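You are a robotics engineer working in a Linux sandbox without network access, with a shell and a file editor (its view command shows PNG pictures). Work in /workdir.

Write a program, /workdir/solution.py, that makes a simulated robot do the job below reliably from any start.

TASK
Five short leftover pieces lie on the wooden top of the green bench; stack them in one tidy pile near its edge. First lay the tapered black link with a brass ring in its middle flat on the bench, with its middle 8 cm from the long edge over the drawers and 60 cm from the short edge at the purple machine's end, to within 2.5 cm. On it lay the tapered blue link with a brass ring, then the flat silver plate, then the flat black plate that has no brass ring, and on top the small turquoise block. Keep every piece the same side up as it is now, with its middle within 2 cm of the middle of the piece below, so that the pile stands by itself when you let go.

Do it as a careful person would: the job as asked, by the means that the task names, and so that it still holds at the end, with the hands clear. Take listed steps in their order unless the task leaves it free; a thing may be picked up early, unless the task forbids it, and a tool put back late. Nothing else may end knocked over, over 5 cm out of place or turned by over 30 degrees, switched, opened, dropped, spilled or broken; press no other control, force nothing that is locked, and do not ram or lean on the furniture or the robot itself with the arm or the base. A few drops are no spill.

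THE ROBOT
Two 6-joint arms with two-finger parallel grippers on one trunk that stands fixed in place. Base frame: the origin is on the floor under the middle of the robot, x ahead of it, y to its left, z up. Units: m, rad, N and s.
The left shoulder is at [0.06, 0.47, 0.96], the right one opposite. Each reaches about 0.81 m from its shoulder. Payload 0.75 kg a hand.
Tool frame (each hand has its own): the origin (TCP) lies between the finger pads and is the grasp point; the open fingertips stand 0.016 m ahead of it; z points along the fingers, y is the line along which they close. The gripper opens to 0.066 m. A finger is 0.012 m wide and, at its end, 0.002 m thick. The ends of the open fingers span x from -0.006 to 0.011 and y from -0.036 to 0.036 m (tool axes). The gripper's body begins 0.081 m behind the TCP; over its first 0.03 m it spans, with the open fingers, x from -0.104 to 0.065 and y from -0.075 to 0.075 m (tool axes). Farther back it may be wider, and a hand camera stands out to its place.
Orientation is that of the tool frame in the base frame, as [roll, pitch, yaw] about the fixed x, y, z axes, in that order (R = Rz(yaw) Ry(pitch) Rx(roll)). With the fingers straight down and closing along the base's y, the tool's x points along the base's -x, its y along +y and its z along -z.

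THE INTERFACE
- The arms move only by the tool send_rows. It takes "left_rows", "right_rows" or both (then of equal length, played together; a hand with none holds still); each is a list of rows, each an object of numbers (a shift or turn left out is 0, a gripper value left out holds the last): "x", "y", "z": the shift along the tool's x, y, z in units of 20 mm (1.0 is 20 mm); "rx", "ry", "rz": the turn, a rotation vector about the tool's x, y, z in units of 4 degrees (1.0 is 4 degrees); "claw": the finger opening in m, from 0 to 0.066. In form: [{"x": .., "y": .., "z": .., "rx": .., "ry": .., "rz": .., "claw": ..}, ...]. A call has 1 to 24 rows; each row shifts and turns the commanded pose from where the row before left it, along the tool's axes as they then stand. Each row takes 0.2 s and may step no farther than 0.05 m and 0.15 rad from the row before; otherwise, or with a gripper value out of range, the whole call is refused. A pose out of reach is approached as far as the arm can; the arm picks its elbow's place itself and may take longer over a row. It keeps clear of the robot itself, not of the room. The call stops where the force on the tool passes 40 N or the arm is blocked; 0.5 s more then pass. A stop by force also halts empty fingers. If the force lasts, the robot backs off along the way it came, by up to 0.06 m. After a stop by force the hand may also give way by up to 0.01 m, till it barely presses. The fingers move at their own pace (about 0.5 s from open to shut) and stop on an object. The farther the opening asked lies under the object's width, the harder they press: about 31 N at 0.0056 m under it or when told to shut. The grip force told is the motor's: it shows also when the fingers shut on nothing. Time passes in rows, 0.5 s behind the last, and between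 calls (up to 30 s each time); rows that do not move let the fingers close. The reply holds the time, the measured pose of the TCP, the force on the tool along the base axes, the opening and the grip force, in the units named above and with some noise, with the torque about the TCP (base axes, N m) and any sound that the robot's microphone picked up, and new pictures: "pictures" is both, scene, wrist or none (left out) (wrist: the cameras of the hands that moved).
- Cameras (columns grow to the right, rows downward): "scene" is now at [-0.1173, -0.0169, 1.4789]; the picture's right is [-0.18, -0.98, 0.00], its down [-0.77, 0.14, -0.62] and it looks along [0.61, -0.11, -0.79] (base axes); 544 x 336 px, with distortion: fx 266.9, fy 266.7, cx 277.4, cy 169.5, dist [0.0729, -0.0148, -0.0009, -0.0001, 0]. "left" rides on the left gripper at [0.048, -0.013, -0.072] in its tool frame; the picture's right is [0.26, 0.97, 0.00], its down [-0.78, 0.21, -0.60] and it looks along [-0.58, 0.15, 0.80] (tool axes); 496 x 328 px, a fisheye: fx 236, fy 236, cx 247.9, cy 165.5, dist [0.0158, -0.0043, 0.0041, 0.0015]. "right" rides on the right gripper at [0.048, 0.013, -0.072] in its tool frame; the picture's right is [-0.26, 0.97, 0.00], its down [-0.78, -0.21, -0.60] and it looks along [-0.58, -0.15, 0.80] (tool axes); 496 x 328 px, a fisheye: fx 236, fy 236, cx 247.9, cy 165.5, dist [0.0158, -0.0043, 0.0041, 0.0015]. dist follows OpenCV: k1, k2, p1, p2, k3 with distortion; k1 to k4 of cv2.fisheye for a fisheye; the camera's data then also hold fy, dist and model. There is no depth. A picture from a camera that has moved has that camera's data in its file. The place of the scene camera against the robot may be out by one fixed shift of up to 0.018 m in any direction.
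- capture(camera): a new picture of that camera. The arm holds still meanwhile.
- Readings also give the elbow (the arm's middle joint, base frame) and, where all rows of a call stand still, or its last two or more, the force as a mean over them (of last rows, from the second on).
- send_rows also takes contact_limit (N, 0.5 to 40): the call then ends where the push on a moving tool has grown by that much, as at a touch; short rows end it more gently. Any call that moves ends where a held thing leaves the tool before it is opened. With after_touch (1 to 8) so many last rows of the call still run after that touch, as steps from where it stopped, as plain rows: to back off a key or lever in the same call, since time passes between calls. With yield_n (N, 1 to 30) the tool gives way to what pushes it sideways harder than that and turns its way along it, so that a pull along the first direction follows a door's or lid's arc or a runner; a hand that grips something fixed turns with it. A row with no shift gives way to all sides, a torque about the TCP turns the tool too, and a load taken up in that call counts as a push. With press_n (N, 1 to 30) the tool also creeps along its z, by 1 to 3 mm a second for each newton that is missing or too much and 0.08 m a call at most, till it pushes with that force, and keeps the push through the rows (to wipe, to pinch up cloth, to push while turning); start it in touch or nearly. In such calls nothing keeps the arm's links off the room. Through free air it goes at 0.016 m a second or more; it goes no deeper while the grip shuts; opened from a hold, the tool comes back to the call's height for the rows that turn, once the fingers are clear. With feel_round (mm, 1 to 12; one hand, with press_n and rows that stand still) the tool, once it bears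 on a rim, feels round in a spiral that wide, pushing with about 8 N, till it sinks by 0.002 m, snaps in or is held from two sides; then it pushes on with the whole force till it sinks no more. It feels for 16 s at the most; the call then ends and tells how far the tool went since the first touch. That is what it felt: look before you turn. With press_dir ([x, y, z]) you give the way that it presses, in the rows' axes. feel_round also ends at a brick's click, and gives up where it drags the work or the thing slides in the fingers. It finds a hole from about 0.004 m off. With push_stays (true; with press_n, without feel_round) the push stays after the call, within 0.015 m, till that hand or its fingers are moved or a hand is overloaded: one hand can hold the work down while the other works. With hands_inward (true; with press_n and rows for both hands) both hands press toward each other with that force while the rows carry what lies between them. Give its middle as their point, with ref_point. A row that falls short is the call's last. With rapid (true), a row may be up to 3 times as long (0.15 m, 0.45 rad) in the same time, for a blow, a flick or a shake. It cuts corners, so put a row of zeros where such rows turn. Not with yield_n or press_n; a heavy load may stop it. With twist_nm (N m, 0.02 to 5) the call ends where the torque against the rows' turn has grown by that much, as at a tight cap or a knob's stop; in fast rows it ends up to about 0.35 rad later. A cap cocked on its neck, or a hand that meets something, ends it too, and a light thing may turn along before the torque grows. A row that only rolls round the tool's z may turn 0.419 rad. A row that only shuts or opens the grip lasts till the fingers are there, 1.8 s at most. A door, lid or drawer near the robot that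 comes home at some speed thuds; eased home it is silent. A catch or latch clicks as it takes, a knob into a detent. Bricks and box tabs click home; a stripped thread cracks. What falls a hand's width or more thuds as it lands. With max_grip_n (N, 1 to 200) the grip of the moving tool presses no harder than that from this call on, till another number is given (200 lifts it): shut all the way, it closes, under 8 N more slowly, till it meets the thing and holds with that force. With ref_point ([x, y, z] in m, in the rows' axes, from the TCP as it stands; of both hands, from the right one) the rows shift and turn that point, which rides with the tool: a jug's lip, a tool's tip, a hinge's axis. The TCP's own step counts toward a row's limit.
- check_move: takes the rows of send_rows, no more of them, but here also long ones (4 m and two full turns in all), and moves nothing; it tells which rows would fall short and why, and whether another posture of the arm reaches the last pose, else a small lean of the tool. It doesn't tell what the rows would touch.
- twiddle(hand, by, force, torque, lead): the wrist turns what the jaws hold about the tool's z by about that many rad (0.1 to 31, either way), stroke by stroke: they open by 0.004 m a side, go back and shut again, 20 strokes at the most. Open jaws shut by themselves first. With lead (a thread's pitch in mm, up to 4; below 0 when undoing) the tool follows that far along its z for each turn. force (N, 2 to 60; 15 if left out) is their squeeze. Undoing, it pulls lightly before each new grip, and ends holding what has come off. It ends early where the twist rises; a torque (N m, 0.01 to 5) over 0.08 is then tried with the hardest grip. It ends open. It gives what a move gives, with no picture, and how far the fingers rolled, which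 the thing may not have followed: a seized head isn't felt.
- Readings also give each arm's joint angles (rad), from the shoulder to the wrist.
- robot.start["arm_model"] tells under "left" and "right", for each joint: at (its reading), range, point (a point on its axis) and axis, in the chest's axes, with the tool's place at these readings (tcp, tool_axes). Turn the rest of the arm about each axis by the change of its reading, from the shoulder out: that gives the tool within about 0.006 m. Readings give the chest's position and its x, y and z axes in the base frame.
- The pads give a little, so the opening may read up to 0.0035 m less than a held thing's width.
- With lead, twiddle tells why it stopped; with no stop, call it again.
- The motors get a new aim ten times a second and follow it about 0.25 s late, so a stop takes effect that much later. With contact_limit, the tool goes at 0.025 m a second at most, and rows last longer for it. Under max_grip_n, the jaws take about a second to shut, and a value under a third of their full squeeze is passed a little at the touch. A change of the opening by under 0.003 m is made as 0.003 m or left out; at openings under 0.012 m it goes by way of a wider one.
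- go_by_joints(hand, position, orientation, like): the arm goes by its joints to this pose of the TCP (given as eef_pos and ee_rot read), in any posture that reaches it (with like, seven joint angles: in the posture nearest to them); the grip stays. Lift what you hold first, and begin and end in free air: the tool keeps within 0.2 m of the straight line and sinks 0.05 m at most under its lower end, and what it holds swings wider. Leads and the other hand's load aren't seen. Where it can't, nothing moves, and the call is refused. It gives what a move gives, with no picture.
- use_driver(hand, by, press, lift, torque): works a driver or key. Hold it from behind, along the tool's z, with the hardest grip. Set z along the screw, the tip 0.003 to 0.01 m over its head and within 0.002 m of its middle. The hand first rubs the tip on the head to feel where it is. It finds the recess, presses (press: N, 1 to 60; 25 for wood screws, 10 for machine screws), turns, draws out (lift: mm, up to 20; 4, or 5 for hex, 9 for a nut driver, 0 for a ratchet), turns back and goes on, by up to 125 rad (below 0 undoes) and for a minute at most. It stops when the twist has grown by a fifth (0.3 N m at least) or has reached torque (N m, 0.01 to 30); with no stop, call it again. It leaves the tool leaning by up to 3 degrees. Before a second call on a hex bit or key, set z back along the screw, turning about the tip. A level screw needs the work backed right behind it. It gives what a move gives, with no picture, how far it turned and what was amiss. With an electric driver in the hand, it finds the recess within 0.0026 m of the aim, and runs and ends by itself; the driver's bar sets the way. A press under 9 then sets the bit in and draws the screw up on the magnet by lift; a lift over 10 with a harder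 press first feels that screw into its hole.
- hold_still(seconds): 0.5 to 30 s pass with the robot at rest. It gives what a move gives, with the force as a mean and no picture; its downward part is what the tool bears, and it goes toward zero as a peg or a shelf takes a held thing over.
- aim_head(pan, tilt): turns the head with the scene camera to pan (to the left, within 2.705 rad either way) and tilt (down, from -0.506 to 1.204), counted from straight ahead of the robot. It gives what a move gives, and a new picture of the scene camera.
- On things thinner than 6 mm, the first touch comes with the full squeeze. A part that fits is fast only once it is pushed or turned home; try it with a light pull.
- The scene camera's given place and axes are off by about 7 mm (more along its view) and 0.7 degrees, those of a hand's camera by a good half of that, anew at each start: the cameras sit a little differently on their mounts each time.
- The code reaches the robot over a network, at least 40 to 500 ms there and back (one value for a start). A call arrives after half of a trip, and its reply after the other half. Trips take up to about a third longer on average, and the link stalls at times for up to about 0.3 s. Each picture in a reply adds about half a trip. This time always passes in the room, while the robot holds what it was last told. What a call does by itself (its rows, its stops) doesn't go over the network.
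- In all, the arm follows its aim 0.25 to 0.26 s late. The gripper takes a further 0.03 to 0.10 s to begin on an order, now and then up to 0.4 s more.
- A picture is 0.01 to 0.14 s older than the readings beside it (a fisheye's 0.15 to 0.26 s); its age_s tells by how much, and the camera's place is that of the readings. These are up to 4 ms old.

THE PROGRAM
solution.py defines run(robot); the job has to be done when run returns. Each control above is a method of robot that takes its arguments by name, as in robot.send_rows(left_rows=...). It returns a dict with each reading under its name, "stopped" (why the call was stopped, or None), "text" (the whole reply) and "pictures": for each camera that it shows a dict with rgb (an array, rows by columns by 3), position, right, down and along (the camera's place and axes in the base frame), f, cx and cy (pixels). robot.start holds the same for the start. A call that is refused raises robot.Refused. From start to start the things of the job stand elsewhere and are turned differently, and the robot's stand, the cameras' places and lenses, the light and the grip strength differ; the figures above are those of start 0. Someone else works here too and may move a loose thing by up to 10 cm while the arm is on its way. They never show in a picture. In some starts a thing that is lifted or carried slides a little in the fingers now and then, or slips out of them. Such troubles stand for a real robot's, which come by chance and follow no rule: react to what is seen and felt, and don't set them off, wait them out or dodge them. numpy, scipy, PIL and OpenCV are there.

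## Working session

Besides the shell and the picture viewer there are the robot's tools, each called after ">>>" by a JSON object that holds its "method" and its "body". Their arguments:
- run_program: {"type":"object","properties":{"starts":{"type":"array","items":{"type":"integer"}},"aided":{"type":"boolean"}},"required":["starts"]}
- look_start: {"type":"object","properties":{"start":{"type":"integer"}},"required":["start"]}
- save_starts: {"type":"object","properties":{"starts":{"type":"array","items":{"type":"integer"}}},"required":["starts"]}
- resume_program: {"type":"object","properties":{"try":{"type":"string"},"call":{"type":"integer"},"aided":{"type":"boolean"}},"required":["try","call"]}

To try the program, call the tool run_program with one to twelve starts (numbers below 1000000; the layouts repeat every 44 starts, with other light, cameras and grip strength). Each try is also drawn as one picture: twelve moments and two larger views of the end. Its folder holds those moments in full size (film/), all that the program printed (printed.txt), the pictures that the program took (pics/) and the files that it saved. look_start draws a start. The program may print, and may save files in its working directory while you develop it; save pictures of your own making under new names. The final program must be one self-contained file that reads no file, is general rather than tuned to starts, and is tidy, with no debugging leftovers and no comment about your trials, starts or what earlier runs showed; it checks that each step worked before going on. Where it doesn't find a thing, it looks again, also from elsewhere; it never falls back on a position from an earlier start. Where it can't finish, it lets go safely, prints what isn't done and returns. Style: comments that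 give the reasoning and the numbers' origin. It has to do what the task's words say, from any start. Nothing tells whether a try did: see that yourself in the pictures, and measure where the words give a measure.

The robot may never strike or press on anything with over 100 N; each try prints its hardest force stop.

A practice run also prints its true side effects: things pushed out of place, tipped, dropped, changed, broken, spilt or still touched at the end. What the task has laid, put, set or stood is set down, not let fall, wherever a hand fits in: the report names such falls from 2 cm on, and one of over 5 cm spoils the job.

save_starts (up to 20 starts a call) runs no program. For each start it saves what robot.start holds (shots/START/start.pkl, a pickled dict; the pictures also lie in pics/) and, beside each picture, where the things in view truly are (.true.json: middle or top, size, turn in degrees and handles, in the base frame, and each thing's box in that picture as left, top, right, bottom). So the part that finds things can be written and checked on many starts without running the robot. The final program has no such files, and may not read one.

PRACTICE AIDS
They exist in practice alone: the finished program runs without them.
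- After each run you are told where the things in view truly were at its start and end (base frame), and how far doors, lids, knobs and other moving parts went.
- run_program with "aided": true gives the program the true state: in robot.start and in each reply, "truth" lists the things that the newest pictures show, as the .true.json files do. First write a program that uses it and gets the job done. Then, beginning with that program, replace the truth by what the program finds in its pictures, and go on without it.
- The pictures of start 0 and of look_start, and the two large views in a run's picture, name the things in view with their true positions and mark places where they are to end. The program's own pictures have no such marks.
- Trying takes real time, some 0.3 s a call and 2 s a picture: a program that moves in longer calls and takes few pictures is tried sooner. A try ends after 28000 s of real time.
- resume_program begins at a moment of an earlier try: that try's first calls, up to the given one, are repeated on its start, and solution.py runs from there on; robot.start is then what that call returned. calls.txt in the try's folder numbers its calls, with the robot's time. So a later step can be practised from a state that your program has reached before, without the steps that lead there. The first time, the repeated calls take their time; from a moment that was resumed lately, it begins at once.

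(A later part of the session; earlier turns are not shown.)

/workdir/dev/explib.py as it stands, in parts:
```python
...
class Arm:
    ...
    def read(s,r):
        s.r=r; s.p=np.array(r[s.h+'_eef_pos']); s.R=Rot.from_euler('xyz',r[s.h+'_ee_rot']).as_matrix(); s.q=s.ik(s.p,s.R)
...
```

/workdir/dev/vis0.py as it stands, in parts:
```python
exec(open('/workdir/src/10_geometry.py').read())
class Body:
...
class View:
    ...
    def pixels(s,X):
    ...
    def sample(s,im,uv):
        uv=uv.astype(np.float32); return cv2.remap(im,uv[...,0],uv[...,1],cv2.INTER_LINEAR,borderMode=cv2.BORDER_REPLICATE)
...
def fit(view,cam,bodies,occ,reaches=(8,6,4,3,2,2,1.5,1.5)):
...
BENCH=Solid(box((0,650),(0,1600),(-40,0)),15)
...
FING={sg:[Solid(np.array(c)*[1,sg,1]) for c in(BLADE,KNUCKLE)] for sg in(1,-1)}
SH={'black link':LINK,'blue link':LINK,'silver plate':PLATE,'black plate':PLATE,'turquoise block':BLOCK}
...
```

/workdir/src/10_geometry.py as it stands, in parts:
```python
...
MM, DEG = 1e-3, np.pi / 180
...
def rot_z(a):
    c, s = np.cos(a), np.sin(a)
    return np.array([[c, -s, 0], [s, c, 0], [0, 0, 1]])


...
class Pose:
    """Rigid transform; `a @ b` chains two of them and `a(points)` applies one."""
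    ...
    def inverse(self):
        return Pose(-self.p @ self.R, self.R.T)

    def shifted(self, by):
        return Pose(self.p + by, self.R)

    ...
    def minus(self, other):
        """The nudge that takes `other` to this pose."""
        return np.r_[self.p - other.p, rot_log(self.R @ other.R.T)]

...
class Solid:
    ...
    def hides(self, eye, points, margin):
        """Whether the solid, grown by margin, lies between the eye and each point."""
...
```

View /workdir/pics/b.png

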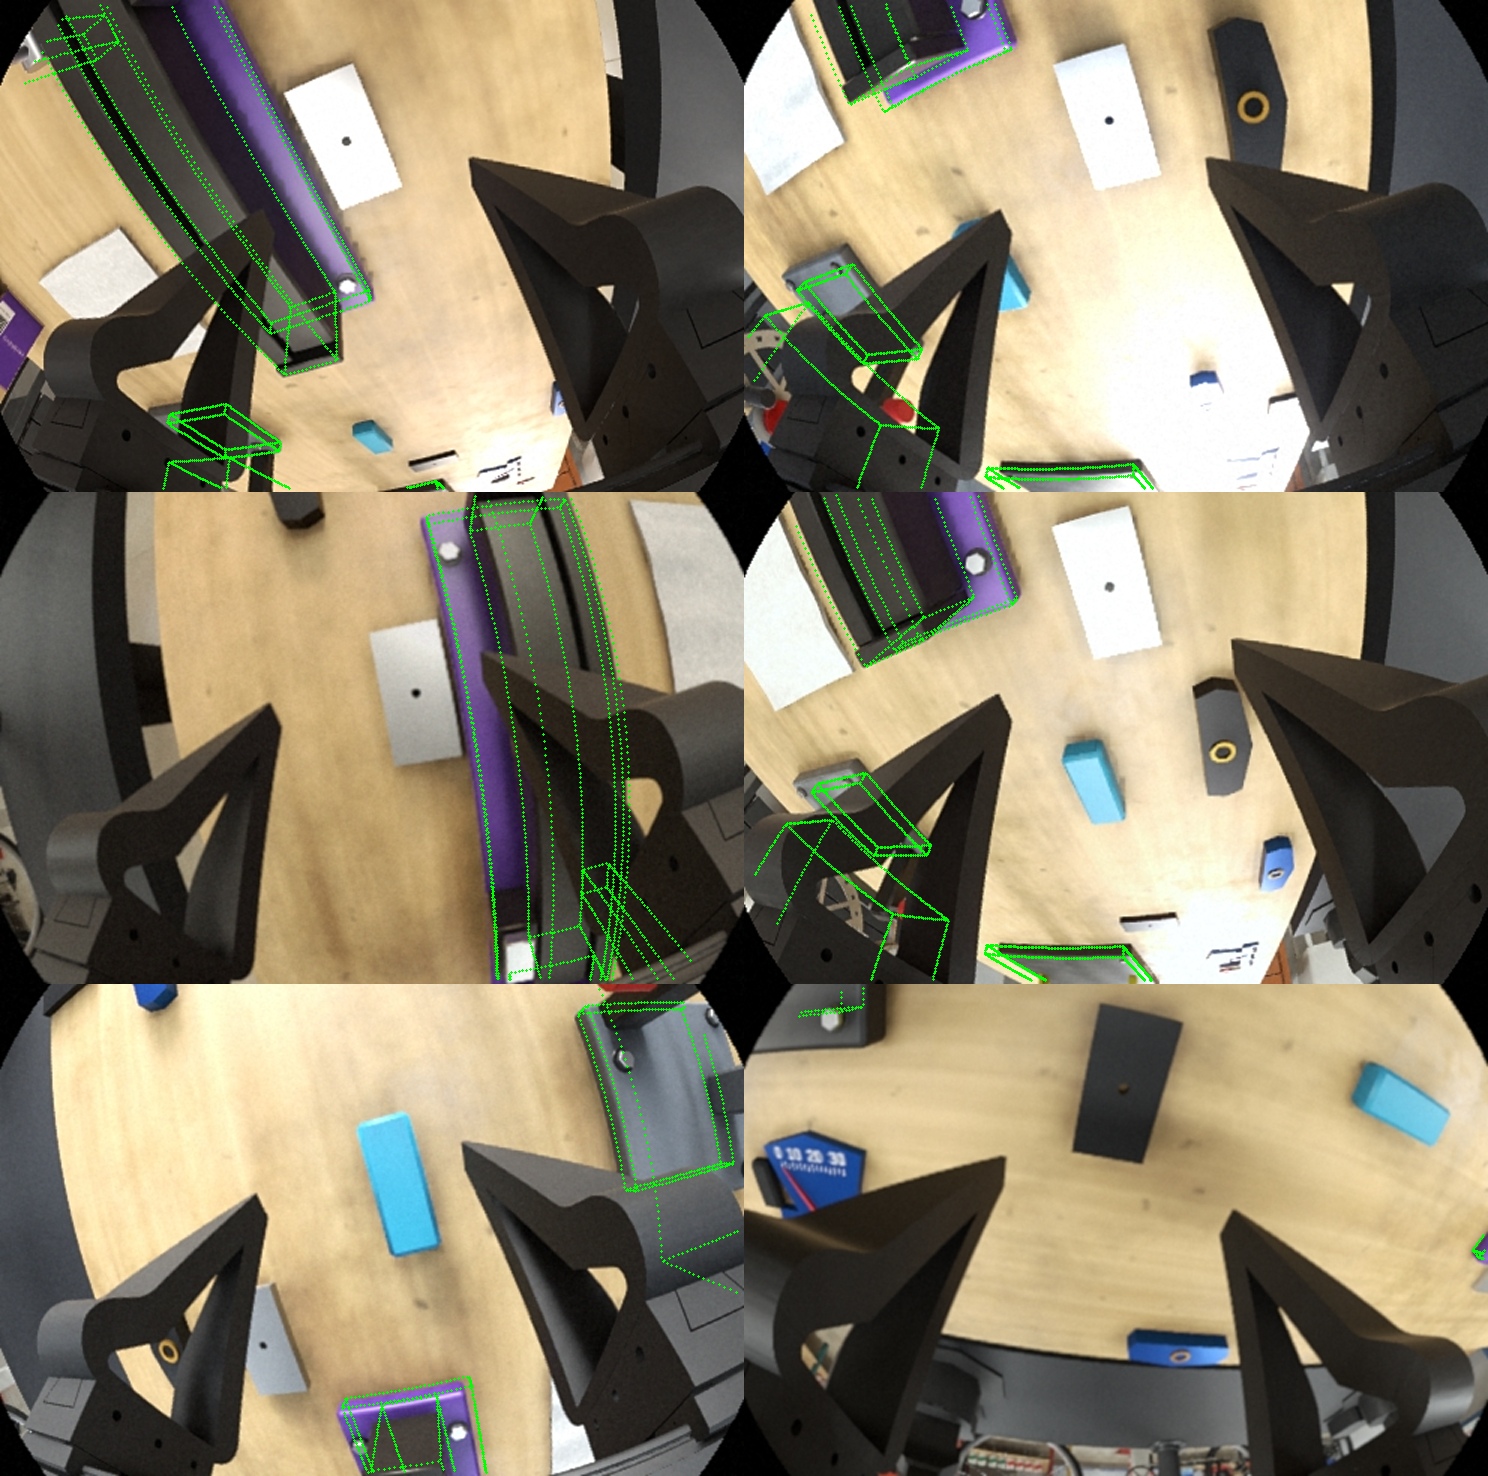

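```bash
cd /workdir
cat > dev/a13.py <<'EOF'
exec(open('dev/vis0.py').read())
import pickle,glob,sys
np.set_printoptions(precision=2,suppress=True,linewidth=170)
G=pickle.load(open('dev/gt.pkl','rb'))
def mk(d): return Pose(d['p'],d['R'])
items=[]
for f in sorted(glob.glob('runs/004_start*/log.pkl')):
    LOG=pickle.load(open(f,'rb')); L=LOG[0]['L']
    for e in LOG:
        if e['tag']!='head': continue
        v=View(e['r']['pictures']['scene']); best=None
        for k in range(4):
            cam=Body(None,v.told.shifted(np.random.normal(0,.008,3)*(k>0)),[.012]*3+[.012]*3)
            bs=[Body(SH[k],Pose([*L[k][:2],.9],rot_z(L[k][2])),[3e-4,3e-4,1e-6,1e-6,1e-6,1e-4]) for k in SH]+[Body(BENCH,Pose([L['front'],L['end'],.9]),[1e-6]*6)]
            r=fit(v,cam,bs,lambda c:[],(12,10,8,6,4,3,2,2))
            if best is None or r['score']>best[0]: best=(r['score'],cam.pose)
        d=best[1].minus(v.told); print(f[9:-8],e['r']['head pan, tilt'],round(best[0]),(v.told.R.T@d[:3]*1e3).round(),(v.told.R.T@d[3:]/DEG).round(1),(d[:3]*1e3).round(),(d[3:]/DEG).round(1))
        items.append(('scene',v,best[1],L,[]))
for o in G:
    v=View(o['e']['r']['pictures'][o['h']]); T=mk(o['cam'])@mk(o['M']).inverse()
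    items.append(('wrist',v,mk(o['cam']),o['L'],[(s,T@Pose([0,sg*.033,0])) for sg in(1,-1) for s in FING[sg]]))
S={}
for kind,v,cam,L,occ in items:
    def col(P):
        uv,ok=v.pixels(cam.inverse()(P))
        for s,p in occ: q=p.inverse(); ok&=~s.hides(q(cam.p),q(P),.004)
        return v.sample(v.rgb,uv[None])[0][ok],ok.mean()
    for k in SH:
        pose=Pose([*L[k][:2],.9],rot_z(L[k][2])); h=SH[k].size[2]
        if kind=='wrist' and np.linalg.norm(pose.p[:2]-cam.p[:2])>.15: continue
        c,fr=col(pose([(x,y,h) for x in(-.03,-.022,.022,.03) for y in(-.007,0,.007)]))
        w,fw=col(pose([(.075*np.cos(a),.055*np.sin(a),0) for a in np.arange(0,6.28,.2)]))
        if fr<.7 or fw<.4: continue
        c=np.median(c,0); w=w[(w[:,0]-w[:,2])>np.percentile(w[:,0]-w[:,2],40)-1e-3]; w=np.median(w,0)
        yel=lambda c:(c[0]-c[2])/max(c.mean(),.6*w.mean())
        S.setdefault((kind,k),[]).append([c.mean()/w.mean(),yel(c)/yel(w),yel(c),(c[1]-c[0])/(c[2]-c[0]+1e-3),yel(w),w.mean()])
for k,a in S.items():
    a=np.array(a); print(k,len(a))
    for n,c in zip(('lum','yel/w','yel','hue','wood yel','wood lum'),a.T):
        if n=='hue' and k[1][:3] not in('blu','tur'): continue
        if n.startswith('wood') and k[1]!='silver plate': continue
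        print('    ',n,np.percentile(c,[0,5,25,50,75,95,100]))
EOF
python3 dev/a13.py
```

```text
start0 [0.55, 0.799] 239 [ 17. -30.  -5.] [-2.  -0.2  1.1] [24. -5. 24.] [-0.3  2.2 -0.7]
start0 [-0.499, 0.799] 209 [  2. -16.  -0.] [-1.   0.8  0.2] [ 9. -7. 11.] [ 0.   1.1 -0.7]
start0 [0.002, 0.799] 256 [ 11. -18.  -1.] [-1.3  0.3  0.4] [ 13. -11.  13.] [ 0.1  1.3 -0.5]
start1 [0.548, 0.799] 240 [ 7. -2. 10.] [ 0.  -0.6  1. ] [11. -1. -5.] [ 1.   0.6 -0.3]
start1 [-0.497, 0.799] 215 [ -7. -27.   9.] [-1.5  0.2  0.3] [26. -6. 13.] [ 0.8  1.3 -0.3]
start1 [0.0, 0.799] 279 [ 6. -4. 11.] [ 0.  -0.6  1. ] [11. -6. -5.] [ 1.1 -0.  -0.2]
start10 [0.55, 0.799] 223 [-11.  -0.   1.] [-0.8 -0.5  0.2] [-5.  9. -0.] [-0.   1.   0.2]
start10 [-0.497, 0.799] 216 [-20. -14.  -7.] [-2.1  0.4 -0.6] [14. 15. 14.] [0.4 2.2 0.1]
start10 [0.0, 0.799] 248 [-6. -1.  1.] [-1.2 -0.7  0.1] [2. 6. 0.] [0.6 1.2 0.4]
start11 [0.552, 0.801] 256 [  4. -23.   5.] [-1.9 -0.6  1.1] [19.  7. 12.] [ 0.1  2.2 -0.4]
start11 [-0.499, 0.801] 230 [-23. -21.   7.] [-1.8  1.1 -0.4] [29. 11. 10.] [-0.   2.1 -0.5]
start11 [0.0, 0.801] 266 [-10.   2.   7.] [-0.1  0.3  0.4] [ 3. 10. -7.] [ 0.   0.1 -0.5]
start13 [0.55, 0.798] 235 [ 12. -13.   9.] [-1.6  0.1  1.1] [19. -2.  3.] [-0.2  1.7 -0.9]
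start13 [-0.499, 0.798] 238 [ 7. 12.  8.] [-0.   1.3  0.3] [ -6.  -4. -14.] [-0.7  0.4 -1.1]
start13 [0.0, 0.798] 286 [ 4. 14.  9.] [0.2 1.1 0.4] [ -4.  -4. -16.] [-0.5 -0.2 -1. ]
start17 [0.552, 0.799] 239 [ 19. -25.  -4.] [-2.  -0.1  1.9] [23. -8. 20.] [ 0.2  2.4 -1.3]
start17 [-0.499, 0.799] 219 [  4. -26.   0.] [-1.8  1.5  0.5] [ 14. -12.  18.] [ 0.2  1.9 -1.4]
start17 [0.002, 0.799] 288 [13. -3. -3.] [-0.3  0.6  1.2] [ -0. -13.   4.] [ 0.4  0.3 -1.3]
start5 [0.548, 0.799] 220 [ 14. -28.  -7.] [-2.2 -0.5  0.3] [20. -4. 24.] [-0.7  2.2  0.1]
start5 [-0.497, 0.799] 211 [ -6. -32.  -1.] [-2.1  1.4 -1. ] [23. -5. 23.] [-0.5  2.7 -0.2]
start5 [0.0, 0.799] 233 [ 11. -31.   1.] [-2.4  0.1 -0.3] [ 23. -11.  21.] [-0.3  2.4  0.2]
start7 [0.55, 0.801] 267 [  1. -24.  -5.] [-1.8 -0.7  1. ] [12.  6. 21.] [ 0.1  2.2 -0.2]
start7 [-0.499, 0.801] 243 [-12. -22.  -8.] [-2.1  0.9 -0.4] [15.  6. 21.] [ 0.2  2.3 -0.3]
start7 [0.0, 0.801] 300 [-8. -1. -7.] [-0.4  0.2  0.3] [-4.  8.  6.] [ 0.   0.4 -0.4]
start9 [0.55, 0.798] 253 [-2. -3.  7.] [-0.3 -0.1 -0. ] [ 5.  5. -3.] [-0.1  0.3  0.1]
start9 [-0.497, 0.798] 209 [-12. -18.  -2.] [-1.8  1.  -1. ] [15.  5. 14.] [-0.4  2.2  0. ]
start9 [-0.002, 0.798] 295 [-3.  5.  5.] [-0.   0.1 -0.2] [ 0.  3. -7.] [-0.2  0.   0.1]
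('scene', 'black link') 27
     lum [0.2  0.2  0.24 0.26 0.27 0.3  0.32]
     yel/w [-0.17 -0.14 -0.04  0.01  0.06  0.15  0.17]
     yel [-0.07 -0.05 -0.02  0.    0.03  0.06  0.06]
('scene', 'blue link') 27
     lum [0.42 0.43 0.45 0.5  0.61 0.67 0.68]
     yel/w [-5.09 -5.01 -3.66 -3.44 -2.9  -2.16 -2.13]
     yel [-1.33 -1.32 -1.29 -1.21 -1.09 -0.98 -0.96]
     hue [0.33 0.34 0.36 0.38 0.42 0.48 0.49]
('scene', 'silver plate') 26
     lum [0.7  0.73 0.78 0.81 0.86 0.89 0.9 ]
     yel/w [-0.37 -0.29 -0.07  0.03  0.1   0.17  0.18]
     yel [-0.15 -0.12 -0.03  0.01  0.05  0.08  0.08]
     wood yel [0.39 0.4  0.44 0.45 0.49 0.5  0.51]
     wood lum [151.82 152.62 158.71 161.91 164.81 206.51 210.29]
('scene', 'black plate') 26
     lum [0.23 0.24 0.29 0.33 0.34 0.36 0.36]
     yel/w [-0.41 -0.39 -0.08  0.01  0.06  0.26  0.3 ]
     yel [-0.13 -0.12 -0.03  0.01  0.03  0.09  0.09]
('scene', 'turquoise block') 27
     lum [0.83 0.83 0.86 0.88 0.89 0.93 0.94]
     yel/w [-2.42 -2.14 -1.82 -1.66 -1.48 -1.13 -0.99]
     yel [-0.95 -0.9  -0.82 -0.74 -0.61 -0.52 -0.44]
     hue [0.75 0.76 0.79 0.83 0.88 1.02 1.05]
('wrist', 'blue link') 22
     lum [0.5  0.52 0.6  0.63 0.75 0.86 0.86]
     yel/w [-4.8  -4.6  -3.73 -3.31 -2.84 -2.54 -2.53]
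     yel [-1.56 -1.55 -1.48 -1.36 -1.32 -1.24 -0.88]
     hue [0.36 0.38 0.39 0.43 0.46 0.49 0.58]
('wrist', 'black plate') 22
     lum [0.19 0.21 0.23 0.27 0.3  0.42 0.44]
     yel/w [-0.26 -0.21 -0.1  -0.01  0.05  0.12  0.21]
     yel [-0.08 -0.07 -0.03 -0.    0.02  0.06  0.1 ]
('wrist', 'silver plate') 23
     lum [0.91 0.98 1.21 1.34 1.43 1.64 1.72]
     yel/w [-0.23 -0.19 -0.05 -0.    0.    0.09  0.1 ]
     yel [-0.09 -0.08 -0.02 -0.    0.    0.05  0.06]
     wood yel [0.3  0.34 0.4  0.42 0.46 0.52 0.59]
     wood lum [128.29 136.09 162.89 171.93 191.36 196.27 202.15]
('wrist', 'black link') 39
     lum [0.21 0.22 0.28 0.39 0.49 0.58 1.28]
     yel/w [-0.31 -0.17 -0.03  0.01  0.04  0.07  0.31]
     yel [-0.11 -0.07 -0.01  0.    0.02  0.04  0.16]
('wrist', 'turquoise block') 12
     lum [0.85 0.86 0.89 0.92 1.   1.06 1.09]
     yel/w [-2.38 -2.26 -1.84 -1.66 -1.54 -1.41 -1.35]
     yel [-0.92 -0.92 -0.89 -0.81 -0.79 -0.51 -0.5 ]
     hue [0.74 0.74 0.76 0.78 0.83 0.84 0.84]
```

```bash
cd /workdir; python3 - <<'EOF'
import pickle
s=pickle.load(open('shots/0/start.pkl','rb'))
print([k for k in s])
m=s['arm_model']['left']
for k,v in m.items(): print(k,v)
print(s['pictures']['left'].keys())
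EOF
cat runs/003_start0/calls.txt | head -5; grep -h "stop" runs/00[2-6]*/printed.txt | head -5
```

```text
['stopped', 'text', 't', 'left_eef_pos', 'left_ee_rot', 'left_contact_force', 'left_torque', 'left_opening', 'left_gripper_force', 'left_joint angles', 'left_elbow', 'right_eef_pos', 'right_ee_rot', 'right_contact_force', 'right_torque', 'right_opening', 'right_gripper_force', 'right_joint angles', 'right_elbow', 'chest position', 'chest axes', 'head pan, tilt', 'pictures', 'arm_model']
at [0.69255, 0.0672, 0.0, 1.45002, 0.00035, 1.63572, 0.69115]
range [[-3.05433, 3.05433], [-1.81514, 1.22173], [0.0, 0.0], [0.03491, 3.10669], [-3.05433, 3.05433], [-1.8326, 2.19911], [-3.05433, 3.05433]]
point [[0.06, 0.47, -0.0481], [0.06, 0.47, 0.0], [0.06, 0.47, 0.0], [0.1212, 0.4192, 0.2953], [0.2749, 0.2917, 0.306], [0.3518, 0.2279, 0.3114], [0.3509, 0.2286, 0.2066]]
axis [[0.0, 0.0, -1.0], [0.6385, 0.7696, 0.0], [0.0, 0.0, 0.0], [0.6385, 0.7696, 0.0], [-0.7685, 0.6376, -0.0535], [0.6385, 0.7696, -0.0003], [0.0089, -0.007, 0.9999]]
slides [False, False, False, False, False, False, False]
tcp [0.3501, 0.2293, 0.1116]
tool_axes [[-1.0, 0.0007, 0.0081], [0.0007, 1.0, 0.007], [-0.0081, 0.007, -0.9999]]
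dict_keys(['position', 'right', 'down', 'along', 'f', 'cx', 'cy', 'fy', 'dist', 'model', 'age_s', 'rgb'])
1 2.6 s send_rows
2 3.5 s send_rows
3 4.4 s send_rows
4 5.3 s send_rows
5 6.6 s aim_head
{'stopped': None, 'text': 'left hand would fall short: row 1 (row 1: joint 5 at its end (1 is at the shoulder); short by 0.154 m and 0.0 rad; no clear posture reaches the last pose from here)', 'left hand would fall short': 'row 1 (row 1: joint 5 at its end (1 is at the shoulder); short by 0.154 m and 0.0 rad; no clear posture reaches the last pose from here)', 'truth': [{'name': 'rocker link', 'centre': [0.523, -0.029, 0.908], 'size': [0.1, 0.036, 0.016], 'yaw': 90.0, 'tilt': 0, 'foot_top_z': [0.9, 0.916]}, {'name': 'wheel bench', 'centre': [0.694, 0.2, 0.45], 'size': [1.6, 0.688, 0.9], 'yaw': -90.0, 'tilt': 0, 'foot_top_z': [0.0, 0.9]}, {'name': 'rocker link', 'centre': [0.531, 0.23, 0.908], 'size': [0.1, 0.036, 0.016], 'yaw': 90.0, 'tilt': 0, 'foot_top_z': [0.9, 0.916]}, {'name': 'brake adapter', 'centre': [0.428, -0.197, 0.905], 'size': [0.08, 0.04, 0.01], 'yaw': 90.0, 'tilt': 0, 'foot_top_z': [0.9, 0.91]}, {'name': 'brake adapter', 'centre': [0.499, 0.4, 0.905], 'size': [0.08, 0.04, 0.01], 'yaw': -180.0, 'tilt': 0, 'foot_top_z': [0.9, 0.91]}, {'name': 'hose block', 'centre': [0.553, 0.083, 0.91], 'size': [0.078, 0.03, 0.02], 'yaw': 90.0, 'tilt': 0, 'foot_top_z': [0.9, 0.92]}, {'name': 'spoke tension meter', 'centre': [0.45, 0.597, 0.91], 'size': [0.132, 0.1, 0.02], 'yaw': -90.0, 'tilt': 0, 'foot_top_z': [0.9, 0.92]}, {'name': 'spoke threader crank', 'centre': [0.6, -0.553, 0.944], 'handles': [[0.6, -0.572, 0.925]], 'moves': 'turns', 'axis': [0.0, 1.0, 0.0], 'pivot': [0.6, -0.516, 0.985], 'now': 0.0, 'shut_open': [0.0, 360.0]}, {'name': 'red spoke key', 'centre': [0.45, 0.7,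 0.904], 'size': [0.034, 0.051, 0.008], 'yaw': -70.0, 'tilt': 2, 'foot_top_z': [0.899, 0.909]}], 'pictures': {}}
left 43.2 3 cmd [0.42 0.23 0.89] err mm [ 0.2  0.  49.8] deg [-0.19  0.08 -0.23] [-8.7, 2.1, -3.8] stopped in row 2 (left hand): the force on the tool changed by as much as was asked; the commanded pose now lies on the row's line, as far along as the tool got
stopped in row 2 (left hand): the force on the tool changed by as much as was asked; the commanded pose now lies on the row's line, as far along as the tool got
```

```bash
cd /workdir; cat > src/00_head.py <<'EOF'
"""Stack five leftover pieces in one pile near the front edge of the green bench.

The head camera finds the bench and the pieces.  The arms' readings are several degrees off,
so each grip and each set-down is aimed with the hand's own camera, by fitting the known
shapes to the edges in its picture.  After every move the job looks again and works out what
is left to do, which also covers a piece that slipped or that somebody else moved.

All places are in the bench's frame: the origin is the top's corner between the long edge over
the drawers and the short edge at the purple machine; x runs into the bench, y along it, z up.
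"""
import itertools
from collections import namedtuple
from functools import cached_property

import cv2
import numpy as np
from scipy.linalg import block_diag
from scipy.spatial import ConvexHull
from scipy.spatial.transform import Rotation

EOF
cat > src/10_geometry.py <<'EOF'
MM, DEG = 1e-3, np.pi / 180
UP = np.array([0.0, 0.0, 1.0])


# ---------------------------------------------------------------- geometry

def rot_y(angle):
    c, s = np.cos(angle), np.sin(angle)
    return np.array([[c, 0, s], [0, 1, 0], [-s, 0, c]])


def rot_z(angle):
    c, s = np.cos(angle), np.sin(angle)
    return np.array([[c, -s, 0], [s, c, 0], [0, 0, 1]])


def wrap(angle, period=2 * np.pi):
    return (angle + period / 2) % period - period / 2


def ramp(value, zero, one):
    """Soft threshold: 0 at `zero`, 1 at `one`."""
    return np.clip((value - zero) / (one - zero), 0, 1)


class Pose:
    """Rigid transform; `a @ b` chains two of them and `a(points)` applies one."""

    def __init__(self, p=(0, 0, 0), R=None):
        self.p = np.array(p, float)
        self.R = np.eye(3) if R is None else R

    def __matmul__(self, other):
        return Pose(self(other.p), self.R @ other.R)

    def __call__(self, points):
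        return np.asarray(points) @ self.R.T + self.p

    def inverse(self):
        return Pose(-self.p @ self.R, self.R.T)

    def shifted(self, by):
        return Pose(self.p + by, self.R)

    def nudged(self, by):
        """Shifted by by[:3] and turned about its own origin by by[3:], in the outer axes."""
        return Pose(self.p + by[:3], Rotation.from_rotvec(by[3:]).as_matrix() @ self.R)

    def minus(self, other):
        """The nudge that takes `other` to this pose."""
        return np.r_[self.p - other.p, Rotation.from_matrix(self.R @ other.R.T).as_rotvec()]

    def apart(self, other):
        """Horizontal distance."""
        return np.linalg.norm((self.p - other.p)[:2])

    @property
    def yaw(self):
        return np.arctan2(self.R[1, 0], self.R[0, 0])


def flat(place, yaw):
    return Pose(place, rot_z(yaw))


class Solid:
    """Convex shape: its bounding planes, and points along its edges with the two faces there."""

    def __init__(self, corners_mm, step_mm=4.0):
        self.corners = np.array(corners_mm, float) * MM
        self.size = np.ptp(self.corners, axis=0)
        hull = ConvexHull(self.corners)
        self.planes = np.unique(hull.equations.round(6), axis=0)
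        rows = []
        for i, j in ((i, j) for i, near in enumerate(hull.neighbors) for j in near if i < j):
            n1, n2 = hull.equations[[i, j], :3]
            if n1 @ n2 < 0.995:
                a, b = self.corners[np.intersect1d(hull.simplices[i], hull.simplices[j])]
                count = round(np.linalg.norm(b - a) / MM / step_mm)
                rows += [(a + (b - a) * (k + 0.5) / count, (b - a) / count, n1, n2)
                         for k in range(count)]
        self.points, self.steps, self.face1, self.face2 = np.array(rows).transpose(1, 0, 2)

    def hides(self, eye, points):
        """Whether the solid lies between the eye and each point; its own skin doesn't count."""
        start = self.planes[:, :3] @ eye + self.planes[:, 3] + 0.3 * MM
        rate = (points - eye) @ self.planes[:, :3].T + 1e-12
        crossing = -start / rate
        enter = np.where(rate < 0, crossing, 0).max(-1)
        leave = np.where(rate > 0, crossing, 1).min(-1)
        return np.maximum(enter, 0) < np.minimum(leave, 1)

    def distance(self, points):
        """Distance of points outside the solid (a lower bound), negative inside."""
        return (points @ self.planes[:, :3].T + self.planes[:, 3]).max(-1)


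def box(xs, ys, zs):
    return list(itertools.product(xs, ys, zs))


def prism(outline, zs):
    return [(x, y, z) for x, y in outline for z in zs]


def hidden(things, eye, points):
    """Which points are hidden from the eye by any of the (solid, pose) things."""
    result = np.zeros(points.shape[:-1], bool)
    for solid, pose in things:
        into = pose.inverse()
        result |= solid.hides(into(eye), into(points))
    return result


EOF
cat > src/20_things.py <<'EOF'
# ---------------------------------------------------------------- shapes (mm, measured)

BENCH = Solid(box((0, 650), (0, 1600), (-40, 0)), 15)
BENCH_HEIGHT = 0.9

# What is bolted to the bench, boxed so that the hands keep off it.
FIXTURES = [(Solid(box(*span), 10), Pose()) for span in (
    ((215, 305), (70, 470), (0, 12)),        # purple machine: foot,
    ((240, 280), (150, 462), (0, 68)),       # rail,
    ((215, 305), (20, 245), (0, 85)),        # clamp,
    ((220, 305), (20, 150), (0, 125)),       # head with crank,
    ((275, 305), (205, 235), (0, 150)),      # lever
    ((432, 540), (568, 692), (0, 16)),       # rotor gauge: foot,
    ((400, 490), (655, 725), (0, 200)),      # dial,
    ((440, 490), (540, 720), (0, 260)),      # disc
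    ((260, 570), (1035, 1345), (0, 22)),     # wheel stand: foot,
    ((280, 540), (1130, 1430), (0, 500)),    # posts,
    ((390, 460), (850, 1530), (130, 600)),   # wheel
)]

# A piece's frame lies in its underside, under its middle, with x along its length.
LINK = Solid(prism([(-45, -18), (45, -18), (50, -4), (45, 10), (0, 18), (-45, 10), (-50, -4)],
                   (0, 16)))
PLATE = Solid(box((-40, 40), (-20, 20), (0, 10)))
BLOCK = Solid(box((-39, 39), (-15, 15), (3, 17)) + box((-36, 36), (-12, 12), (0, 20)))

# The pile from the bottom up, and where the task wants its middle.
ORDER = [("black link", LINK, "black"), ("blue link", LINK, "blue"),
         ("silver plate", PLATE, "silver"), ("black plate", PLATE, "black"),
         ("turquoise block", BLOCK, "turquoise")]
GOAL = flat((0.08, 0.60, 0), 90 * DEG)

# A finger in the tool's axes, with y counted outward from its tip's inner face.
BLADE = prism([(-5, 0), (5, 0), (-5, 2), (5, 2)], [16]) + box([15], (6, 27), [-38]) \
    + box([-31], (8, 27), [-54])
KNUCKLE = box((-31, 25), (6, 28), (-44, -58)) + box((-31, 15), (6, 28), (-36, -90))
FINGERS = {side: [Solid(np.array(part) * [1, side, 1]) for part in (BLADE, KNUCKLE)]
           for side in (1, -1)}
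TIP_AHEAD, TIP_HALF_WIDTH, WIDE_OPEN = 16 * MM, 5 * MM, 66 * MM
# The gripper's body as the robot's description gives it, the camera, and the wrist behind.
BODY = [Solid(box((-104, 65), (-75, 75), (-81, -125)), 12),
        Solid(box((30, 68), (-35, 35), (-62, -100)), 12),
        Solid(box((-50, 50), (-50, 50), (-125, -240)), 15)]


def fingers(opening):
    """Blade and knuckle of one finger, then of the other, as (solid, pose in the tool)."""
    return [(solid, Pose((0, side * opening / 2, 0)))
            for side in FINGERS for solid in FINGERS[side]]


EOF
cat > src/30_vision.py <<'EOF'
# ---------------------------------------------------------------- vision

class Estimate:
    """A pose that depends on uncertain numbers: their mean (state) and covariance."""

    def __init__(self, pose_at, sigma):
        self.pose_at = pose_at
        self.state = np.zeros(len(sigma))
        self.cov = np.diag(np.square(sigma))

    @property
    def pose(self):
        return self.pose_at(self.state)

    def loosen(self, sigma):
        self.cov = self.cov + np.diag(np.square(sigma))

    def slope(self, state):
        """The nudge of the pose per unit of each of the numbers."""
        here, step = self.pose_at(state), 1e-5
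        return np.stack([self.pose_at(state + d).minus(here) / step
                         for d in step * np.eye(len(state))], 1)


class Body(Estimate):
    """A solid near a given pose; sigma covers its shift and its turn."""

    def __init__(self, solid, pose, sigma=(1e-6,) * 6):
        super().__init__(pose.nudged, sigma)
        self.solid, self.anchor = solid, pose

    def state_of(self, pose):
        return pose.minus(self.anchor)


class View:
    """One picture: its lens, its colours, and the part of it that the hand doesn't cover."""

    def __init__(self, picture):
        self.rgb = cv2.GaussianBlur(picture["rgb"].astype(np.float32), (0, 0), 0.7)
        self.focal = np.array([picture["f"], picture["fy"]])
        self.centre = np.array([picture["cx"], picture["cy"]])
        self.dist, self.fisheye = picture["dist"], picture["model"] == "fisheye"
        axes = np.array([picture["right"], picture["down"], picture["along"]]).T
        self.told = Pose(picture["position"], Rotation.from_matrix(axes).as_matrix())
        self.free = np.zeros(self.rgb.shape[:2], np.uint8)
        self.free[3:-3, 3:-3] = 1

    def pixels(self, points):
        """Pixels of points in the camera's frame, and whether they show."""
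        x, y, z = np.moveaxis(points, -1, 0)
        k = self.dist
        if self.fisheye:
            radius = np.hypot(x, y) + 1e-12
            angle = np.minimum(np.arctan2(radius, z), 1.6)
            scale = angle * np.polyval([*k[3::-1], 1], angle ** 2) / radius
            u, v, in_lens = x * scale, y * scale, angle < 1.07    # black corners lie beyond
        else:
            a, b = np.clip([x, y] / np.maximum(z, 1e-6), -2, 2)
            r2 = a * a + b * b
            scale = np.polyval([k[4], k[1], k[0], 1], r2)
            u = a * scale + 2 * k[2] * a * b + k[3] * (r2 + 2 * a * a)
            v = b * scale + 2 * k[3] * a * b + k[2] * (r2 + 2 * b * b)
            in_lens = r2 < 3
        uv = np.stack([u, v], -1) * self.focal + self.centre
        column, row = np.moveaxis(np.clip(uv, 0, np.array(self.free.shape[::-1]) - 1), -1, 0)
        return uv, in_lens & (self.free[row.astype(int), column.astype(int)] > 0)

    def cover(self, things, camera):
        """Rule out the pixels that these things take up, with a rim of 3 pixels."""
        for solid, pose in things:
            outline = cv2.convexHull(self.pixels((camera.inverse() @ pose)(solid.points))[0]
                                     .round().astype(np.int32))
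            cv2.fillConvexPoly(self.free, outline, 0)
            cv2.polylines(self.free, [outline], True, 0, 6)

    @staticmethod
    def sample(image, uv):
        return cv2.remap(image, uv.astype(np.float32), None, cv2.INTER_LINEAR,
                         borderMode=cv2.BORDER_REPLICATE)

    @cached_property
    def likeness(self):
        """For each colour, how much every pixel looks like it (0 to 1).

        With brightness counted relative to the wood's, red minus blue over brightness is 0.3
        to 0.6 for wood, within 0.15 of zero for black and silver, and under -0.4 for blue and
        turquoise.  Green lies 0.3 to 0.6 of the way from red to blue in the first of these and
        over 0.7 in the second.  Black has under 0.6 of the wood's brightness, silver over 0.7.
        """
        red, green, blue = np.moveaxis(self.rgb, -1, 0)
        bright = self.rgb.mean(-1)
        woody = (red - blue > 0.25 * bright) & (bright > 80)
        bright = bright / (np.median(bright[woody]) if woody.any() else 160.0)
        warmth = (red - blue) / (self.rgb.mean(-1) + 1) * np.minimum(bright / 0.6, 1)
        hue = (green - red) / np.maximum(blue - red, 1)
        wood, cold = ramp(warmth, 0.14, 0.26), ramp(warmth, -0.2, -0.4)
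        grey = 1 - wood - cold
        return {"wood": wood * ramp(bright, 0.35, 0.5),
                "any": 1 - wood,
                "black": grey * ramp(bright, 0.75, 0.55),
                "silver": grey * ramp(bright, 0.5, 0.7),
                "blue": cold * ramp(hue, 0.7, 0.6) * ramp(hue, 0.0, 0.2),
                "turquoise": cold * ramp(hue, 0.6, 0.7)}

    def edge_offsets(self, uv, normal, reach):
        """Distance along each normal to the best colour edge within reach, and its strength."""
        offsets = np.arange(-np.ceil(reach) - 1, np.ceil(reach) + 1.1, 0.5)
        line = uv[:, None] + offsets[:, None] * normal[:, None]
        tangent = normal[:, None, ::-1] * [1, -1]
        colour = sum(self.sample(self.rgb, line + k * tangent) for k in (-1.2, 0, 1.2)) / 3
        change = np.linalg.norm(colour[:, 2:] - colour[:, :-2], axis=-1)
        before, here, after = change[:, :-2], change[:, 1:-1], change[:, 2:]
        offsets = offsets[2:-2]
        # Grain and wood figure stay under 5 grey levels a pixel.
        peaks = (here >= before) & (here > after) & (here > 5)
        merit = peaks * np.sqrt(here) * np.exp(-(offsets / reach) ** 2)
        best = np.arange(len(uv)), merit.argmax(1)
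        bend = np.minimum(before[best] - 2 * here[best] + after[best], -1e-6)
        return (offsets[best[1]] + 0.25 * (before[best] - after[best]) / bend * peaks[best],
                here[best] * peaks[best])


def contour(view, camera, solid, pose, screens):
    """Edge points of a solid that show: their places, pixels and steps along the edge."""
    towards = pose.inverse()(camera.p) - solid.points
    towards /= np.linalg.norm(towards, axis=1)[:, None]
    facing1, facing2 = (towards * solid.face1).sum(1), (towards * solid.face2).sum(1)
    keep = facing1 * facing2 < 0
    if solid is not BENCH:      # whose top and rim look alike; on the pieces square edges show
        keep |= (np.minimum(facing1, facing2) > 0.15) & ((solid.face1 * solid.face2).sum(1) < 0.3)
    points = pose(solid.points[keep])
    uv, shows = view.pixels(camera.inverse()(points))
    shows &= ~hidden(screens, camera.p, points)
    return points[shows], uv[shows], solid.steps[keep][shows] @ pose.R.T


class EdgeFit:
    """Camera and bodies moved, within their uncertainty, till their edges meet the picture's.

    Gauss-Newton with a shrinking search reach (pixels) and robust weights, from the present
    states or those in `starts`.  Nothing changes until `adopt` is called.
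    """

    def __init__(self, view, camera, bodies, reaches, starts=(), screens=()):
        self.parts = [camera] + bodies
        ends = np.cumsum([len(part.state) for part in self.parts])
        self.slots = {part: slice(end - len(part.state), end)
                      for part, end in zip(self.parts, ends)}
        prior = np.concatenate([part.state for part in self.parts])
        stiffness = block_diag(*[np.linalg.inv(part.cov) for part in self.parts])
        self.state = np.concatenate([dict(starts).get(part, part.state) for part in self.parts])
        for reach in reaches:
            slopes, offsets, weights, owners = self._measure(view, reach, list(screens))
            change = np.zeros_like(prior)
            for _ in range(3):
                misses = offsets - slopes @ change
                trust = weights / (1 + (misses / (0.35 * reach)) ** 2) / max(0.7, reach / 3) ** 2
                self.information = stiffness + slopes.T @ (slopes * trust[:, None])
                change = np.linalg.solve(self.information, slopes.T @ (trust * offsets)
                                         - stiffness @ (self.state - prior))
            self.state = self.state + change
        met = (np.abs(misses) < 1.2) & (weights > 0)
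        strain = (self.state - prior) @ stiffness @ (self.state - prior)
        self.merit = (weights * np.exp(-2 * misses ** 2)).sum() - 0.5 * strain
        # The share of each body's contour that met an edge; a short contour proves little.
        self.support = {body: met[owners == i].sum() / max((owners == i).sum(), 20)
                        for i, body in enumerate(bodies)}

    def _measure(self, view, reach, screens):
        camera, *bodies = self.parts
        eye = self.pose(camera)
        into, eye_slope = eye.inverse(), camera.slope(self.state[self.slots[camera]])
        screens += [(body.solid, self.pose(body)) for body in bodies if body.solid is not BENCH]
        rows = [(np.zeros((0, len(self.state))), [], [], [])]
        for i, body in enumerate(bodies):
            pose = self.pose(body)
            points, uv, steps = contour(view, eye, body.solid, pose, screens)
            if not len(points):
                continue
            flow = np.stack([view.pixels(into(points + d))[0] - uv
                             for d in 1e-5 * np.eye(3)], -1) / 1e-5
            along = np.einsum("nij,nj->ni", flow, steps)
            spacing = np.linalg.norm(along, axis=1) + 1e-9
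            normal = along[:, ::-1] * [1, -1] / spacing[:, None]
            offsets, strength = view.edge_offsets(uv, normal, reach)
            pull = np.einsum("ni,nij->nj", normal, flow)
            slopes = np.zeros((len(points), len(self.state)))
            slopes[:, self.slots[camera]] = -np.c_[pull, np.cross(points - eye.p, pull)] @ eye_slope
            slopes[:, self.slots[body]] = np.c_[pull, np.cross(points - pose.p, pull)] \
                @ body.slope(self.state[self.slots[body]])
            # Points under 5 pixels apart share their blur, so they count for less.
            weights = np.minimum(spacing / 5, 1) * ramp(strength, 4, 15)
            rows.append((slopes, offsets, weights, np.full(len(points), i)))
        return map(np.concatenate, zip(*rows))

    def pose(self, part):
        return part.pose_at(self.state[self.slots[part]])

    def adopt(self):
        cov = np.linalg.inv(self.information)
        for part, slot in self.slots.items():
            part.state, part.cov = self.state[slot], cov[slot, slot]


def top_view(view, camera, image, centre, half, cell, screens):
    """The image on a square grid in the level plane through centre; which cells show."""
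    ticks = np.arange(-round(half / cell), round(half / cell) + 1) * cell
    grid = centre + np.stack([*np.meshgrid(ticks, ticks), np.zeros((len(ticks),) * 2)], -1)
    uv, shows = view.pixels(camera.inverse()(grid))
    shows[shows] = ~hidden(screens, camera.p, grid[shows])
    return grid, view.sample(image, uv), shows


def match(view, camera, image, solid, around, radius, yaws, screens=(), avoid=()):
    """Best (score, pose) of a solid lying flat within radius of the pose `around`.

    The score is the image's mean inside the solid's silhouette less its mean in a band round
    it: 1 for a perfect patch.  Cells are a fiftieth of the solid's length.
    """
    cell = solid.size.max() / 50
    middle = around.p + UP * solid.corners[:, 2].mean()
    grid, values, shows = top_view(view, camera, image, middle, radius + 40 * cell, cell, screens)
    layers = np.dstack([values * shows, shows]).astype(np.float32)
    allowed = np.linalg.norm(grid - middle, axis=-1) <= radius
    for place in avoid:
        allowed &= np.linalg.norm((grid - place)[..., :2], axis=-1) > 25 * MM
    best = -np.inf, around
    for yaw in yaws:
        sight = flat(around.p, yaw)(solid.corners) - camera.p
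        shadow = camera.p + sight * ((middle - camera.p)[2] / sight[:, 2:])
        outline = np.clip((shadow - middle)[:, :2] / cell + 40, 0, 80)
        inside = np.zeros((81, 81), np.uint8)
        cv2.fillConvexPoly(inside, cv2.convexHull((outline * 16).astype(np.int32)), 1, shift=4)
        band = cv2.dilate(inside, cv2.getStructuringElement(cv2.MORPH_ELLIPSE, (9, 9))) - inside
        score = 0
        for sign, kernel in ((1, inside), (-1, band)):
            total, seen = cv2.split(cv2.filter2D(layers, -1, kernel / np.float32(kernel.sum()),
                                                 borderType=cv2.BORDER_CONSTANT))
            # What is hidden counts against a place only where it is over 30 %.
            doubt = np.maximum(0.7 - seen, 0)
            score = score + (sign * total - (sign < 0) * 0.3 * doubt) / (seen + doubt)
        at = np.unravel_index(np.where(allowed, score, -1).argmax(), score.shape)
        if score[at] > best[0]:
            best = score[at], flat((*grid[at][:2], around.p[2]), yaw)
    return best


EOF
cat > build.sh <<'EOF'
#!/bin/sh
cd /workdir && cat src/[0-9]*.py > build/final.py && cp build/final.py solution.py
[ "$1" = dev ] && cat dev/harness.py >> solution.py
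exit 0
EOF
chmod +x build.sh; mkdir -p build; cp src/10_geometry.py /tmp/new_geo.py
python3 - <<'EOF'
# keep the old dev tools alive on a private copy of the old geometry
s=open('/workdir/dev/vis0.py').read()
old=open('/workdir/src/00_head.py').read()+open('/workdir/src/10_geometry.py').read()
old=old.replace("def hides(self, eye, points):","def hides(self, eye, points, margin):").replace("+ 0.3 * MM","- margin")
open('/workdir/dev/geo0.py','w').write(old)
open('/workdir/dev/vis0.py','w').write(s.replace('/workdir/src/10_geometry.py','/workdir/dev/geo0.py'))
EOF
```

```text
(no output)
```

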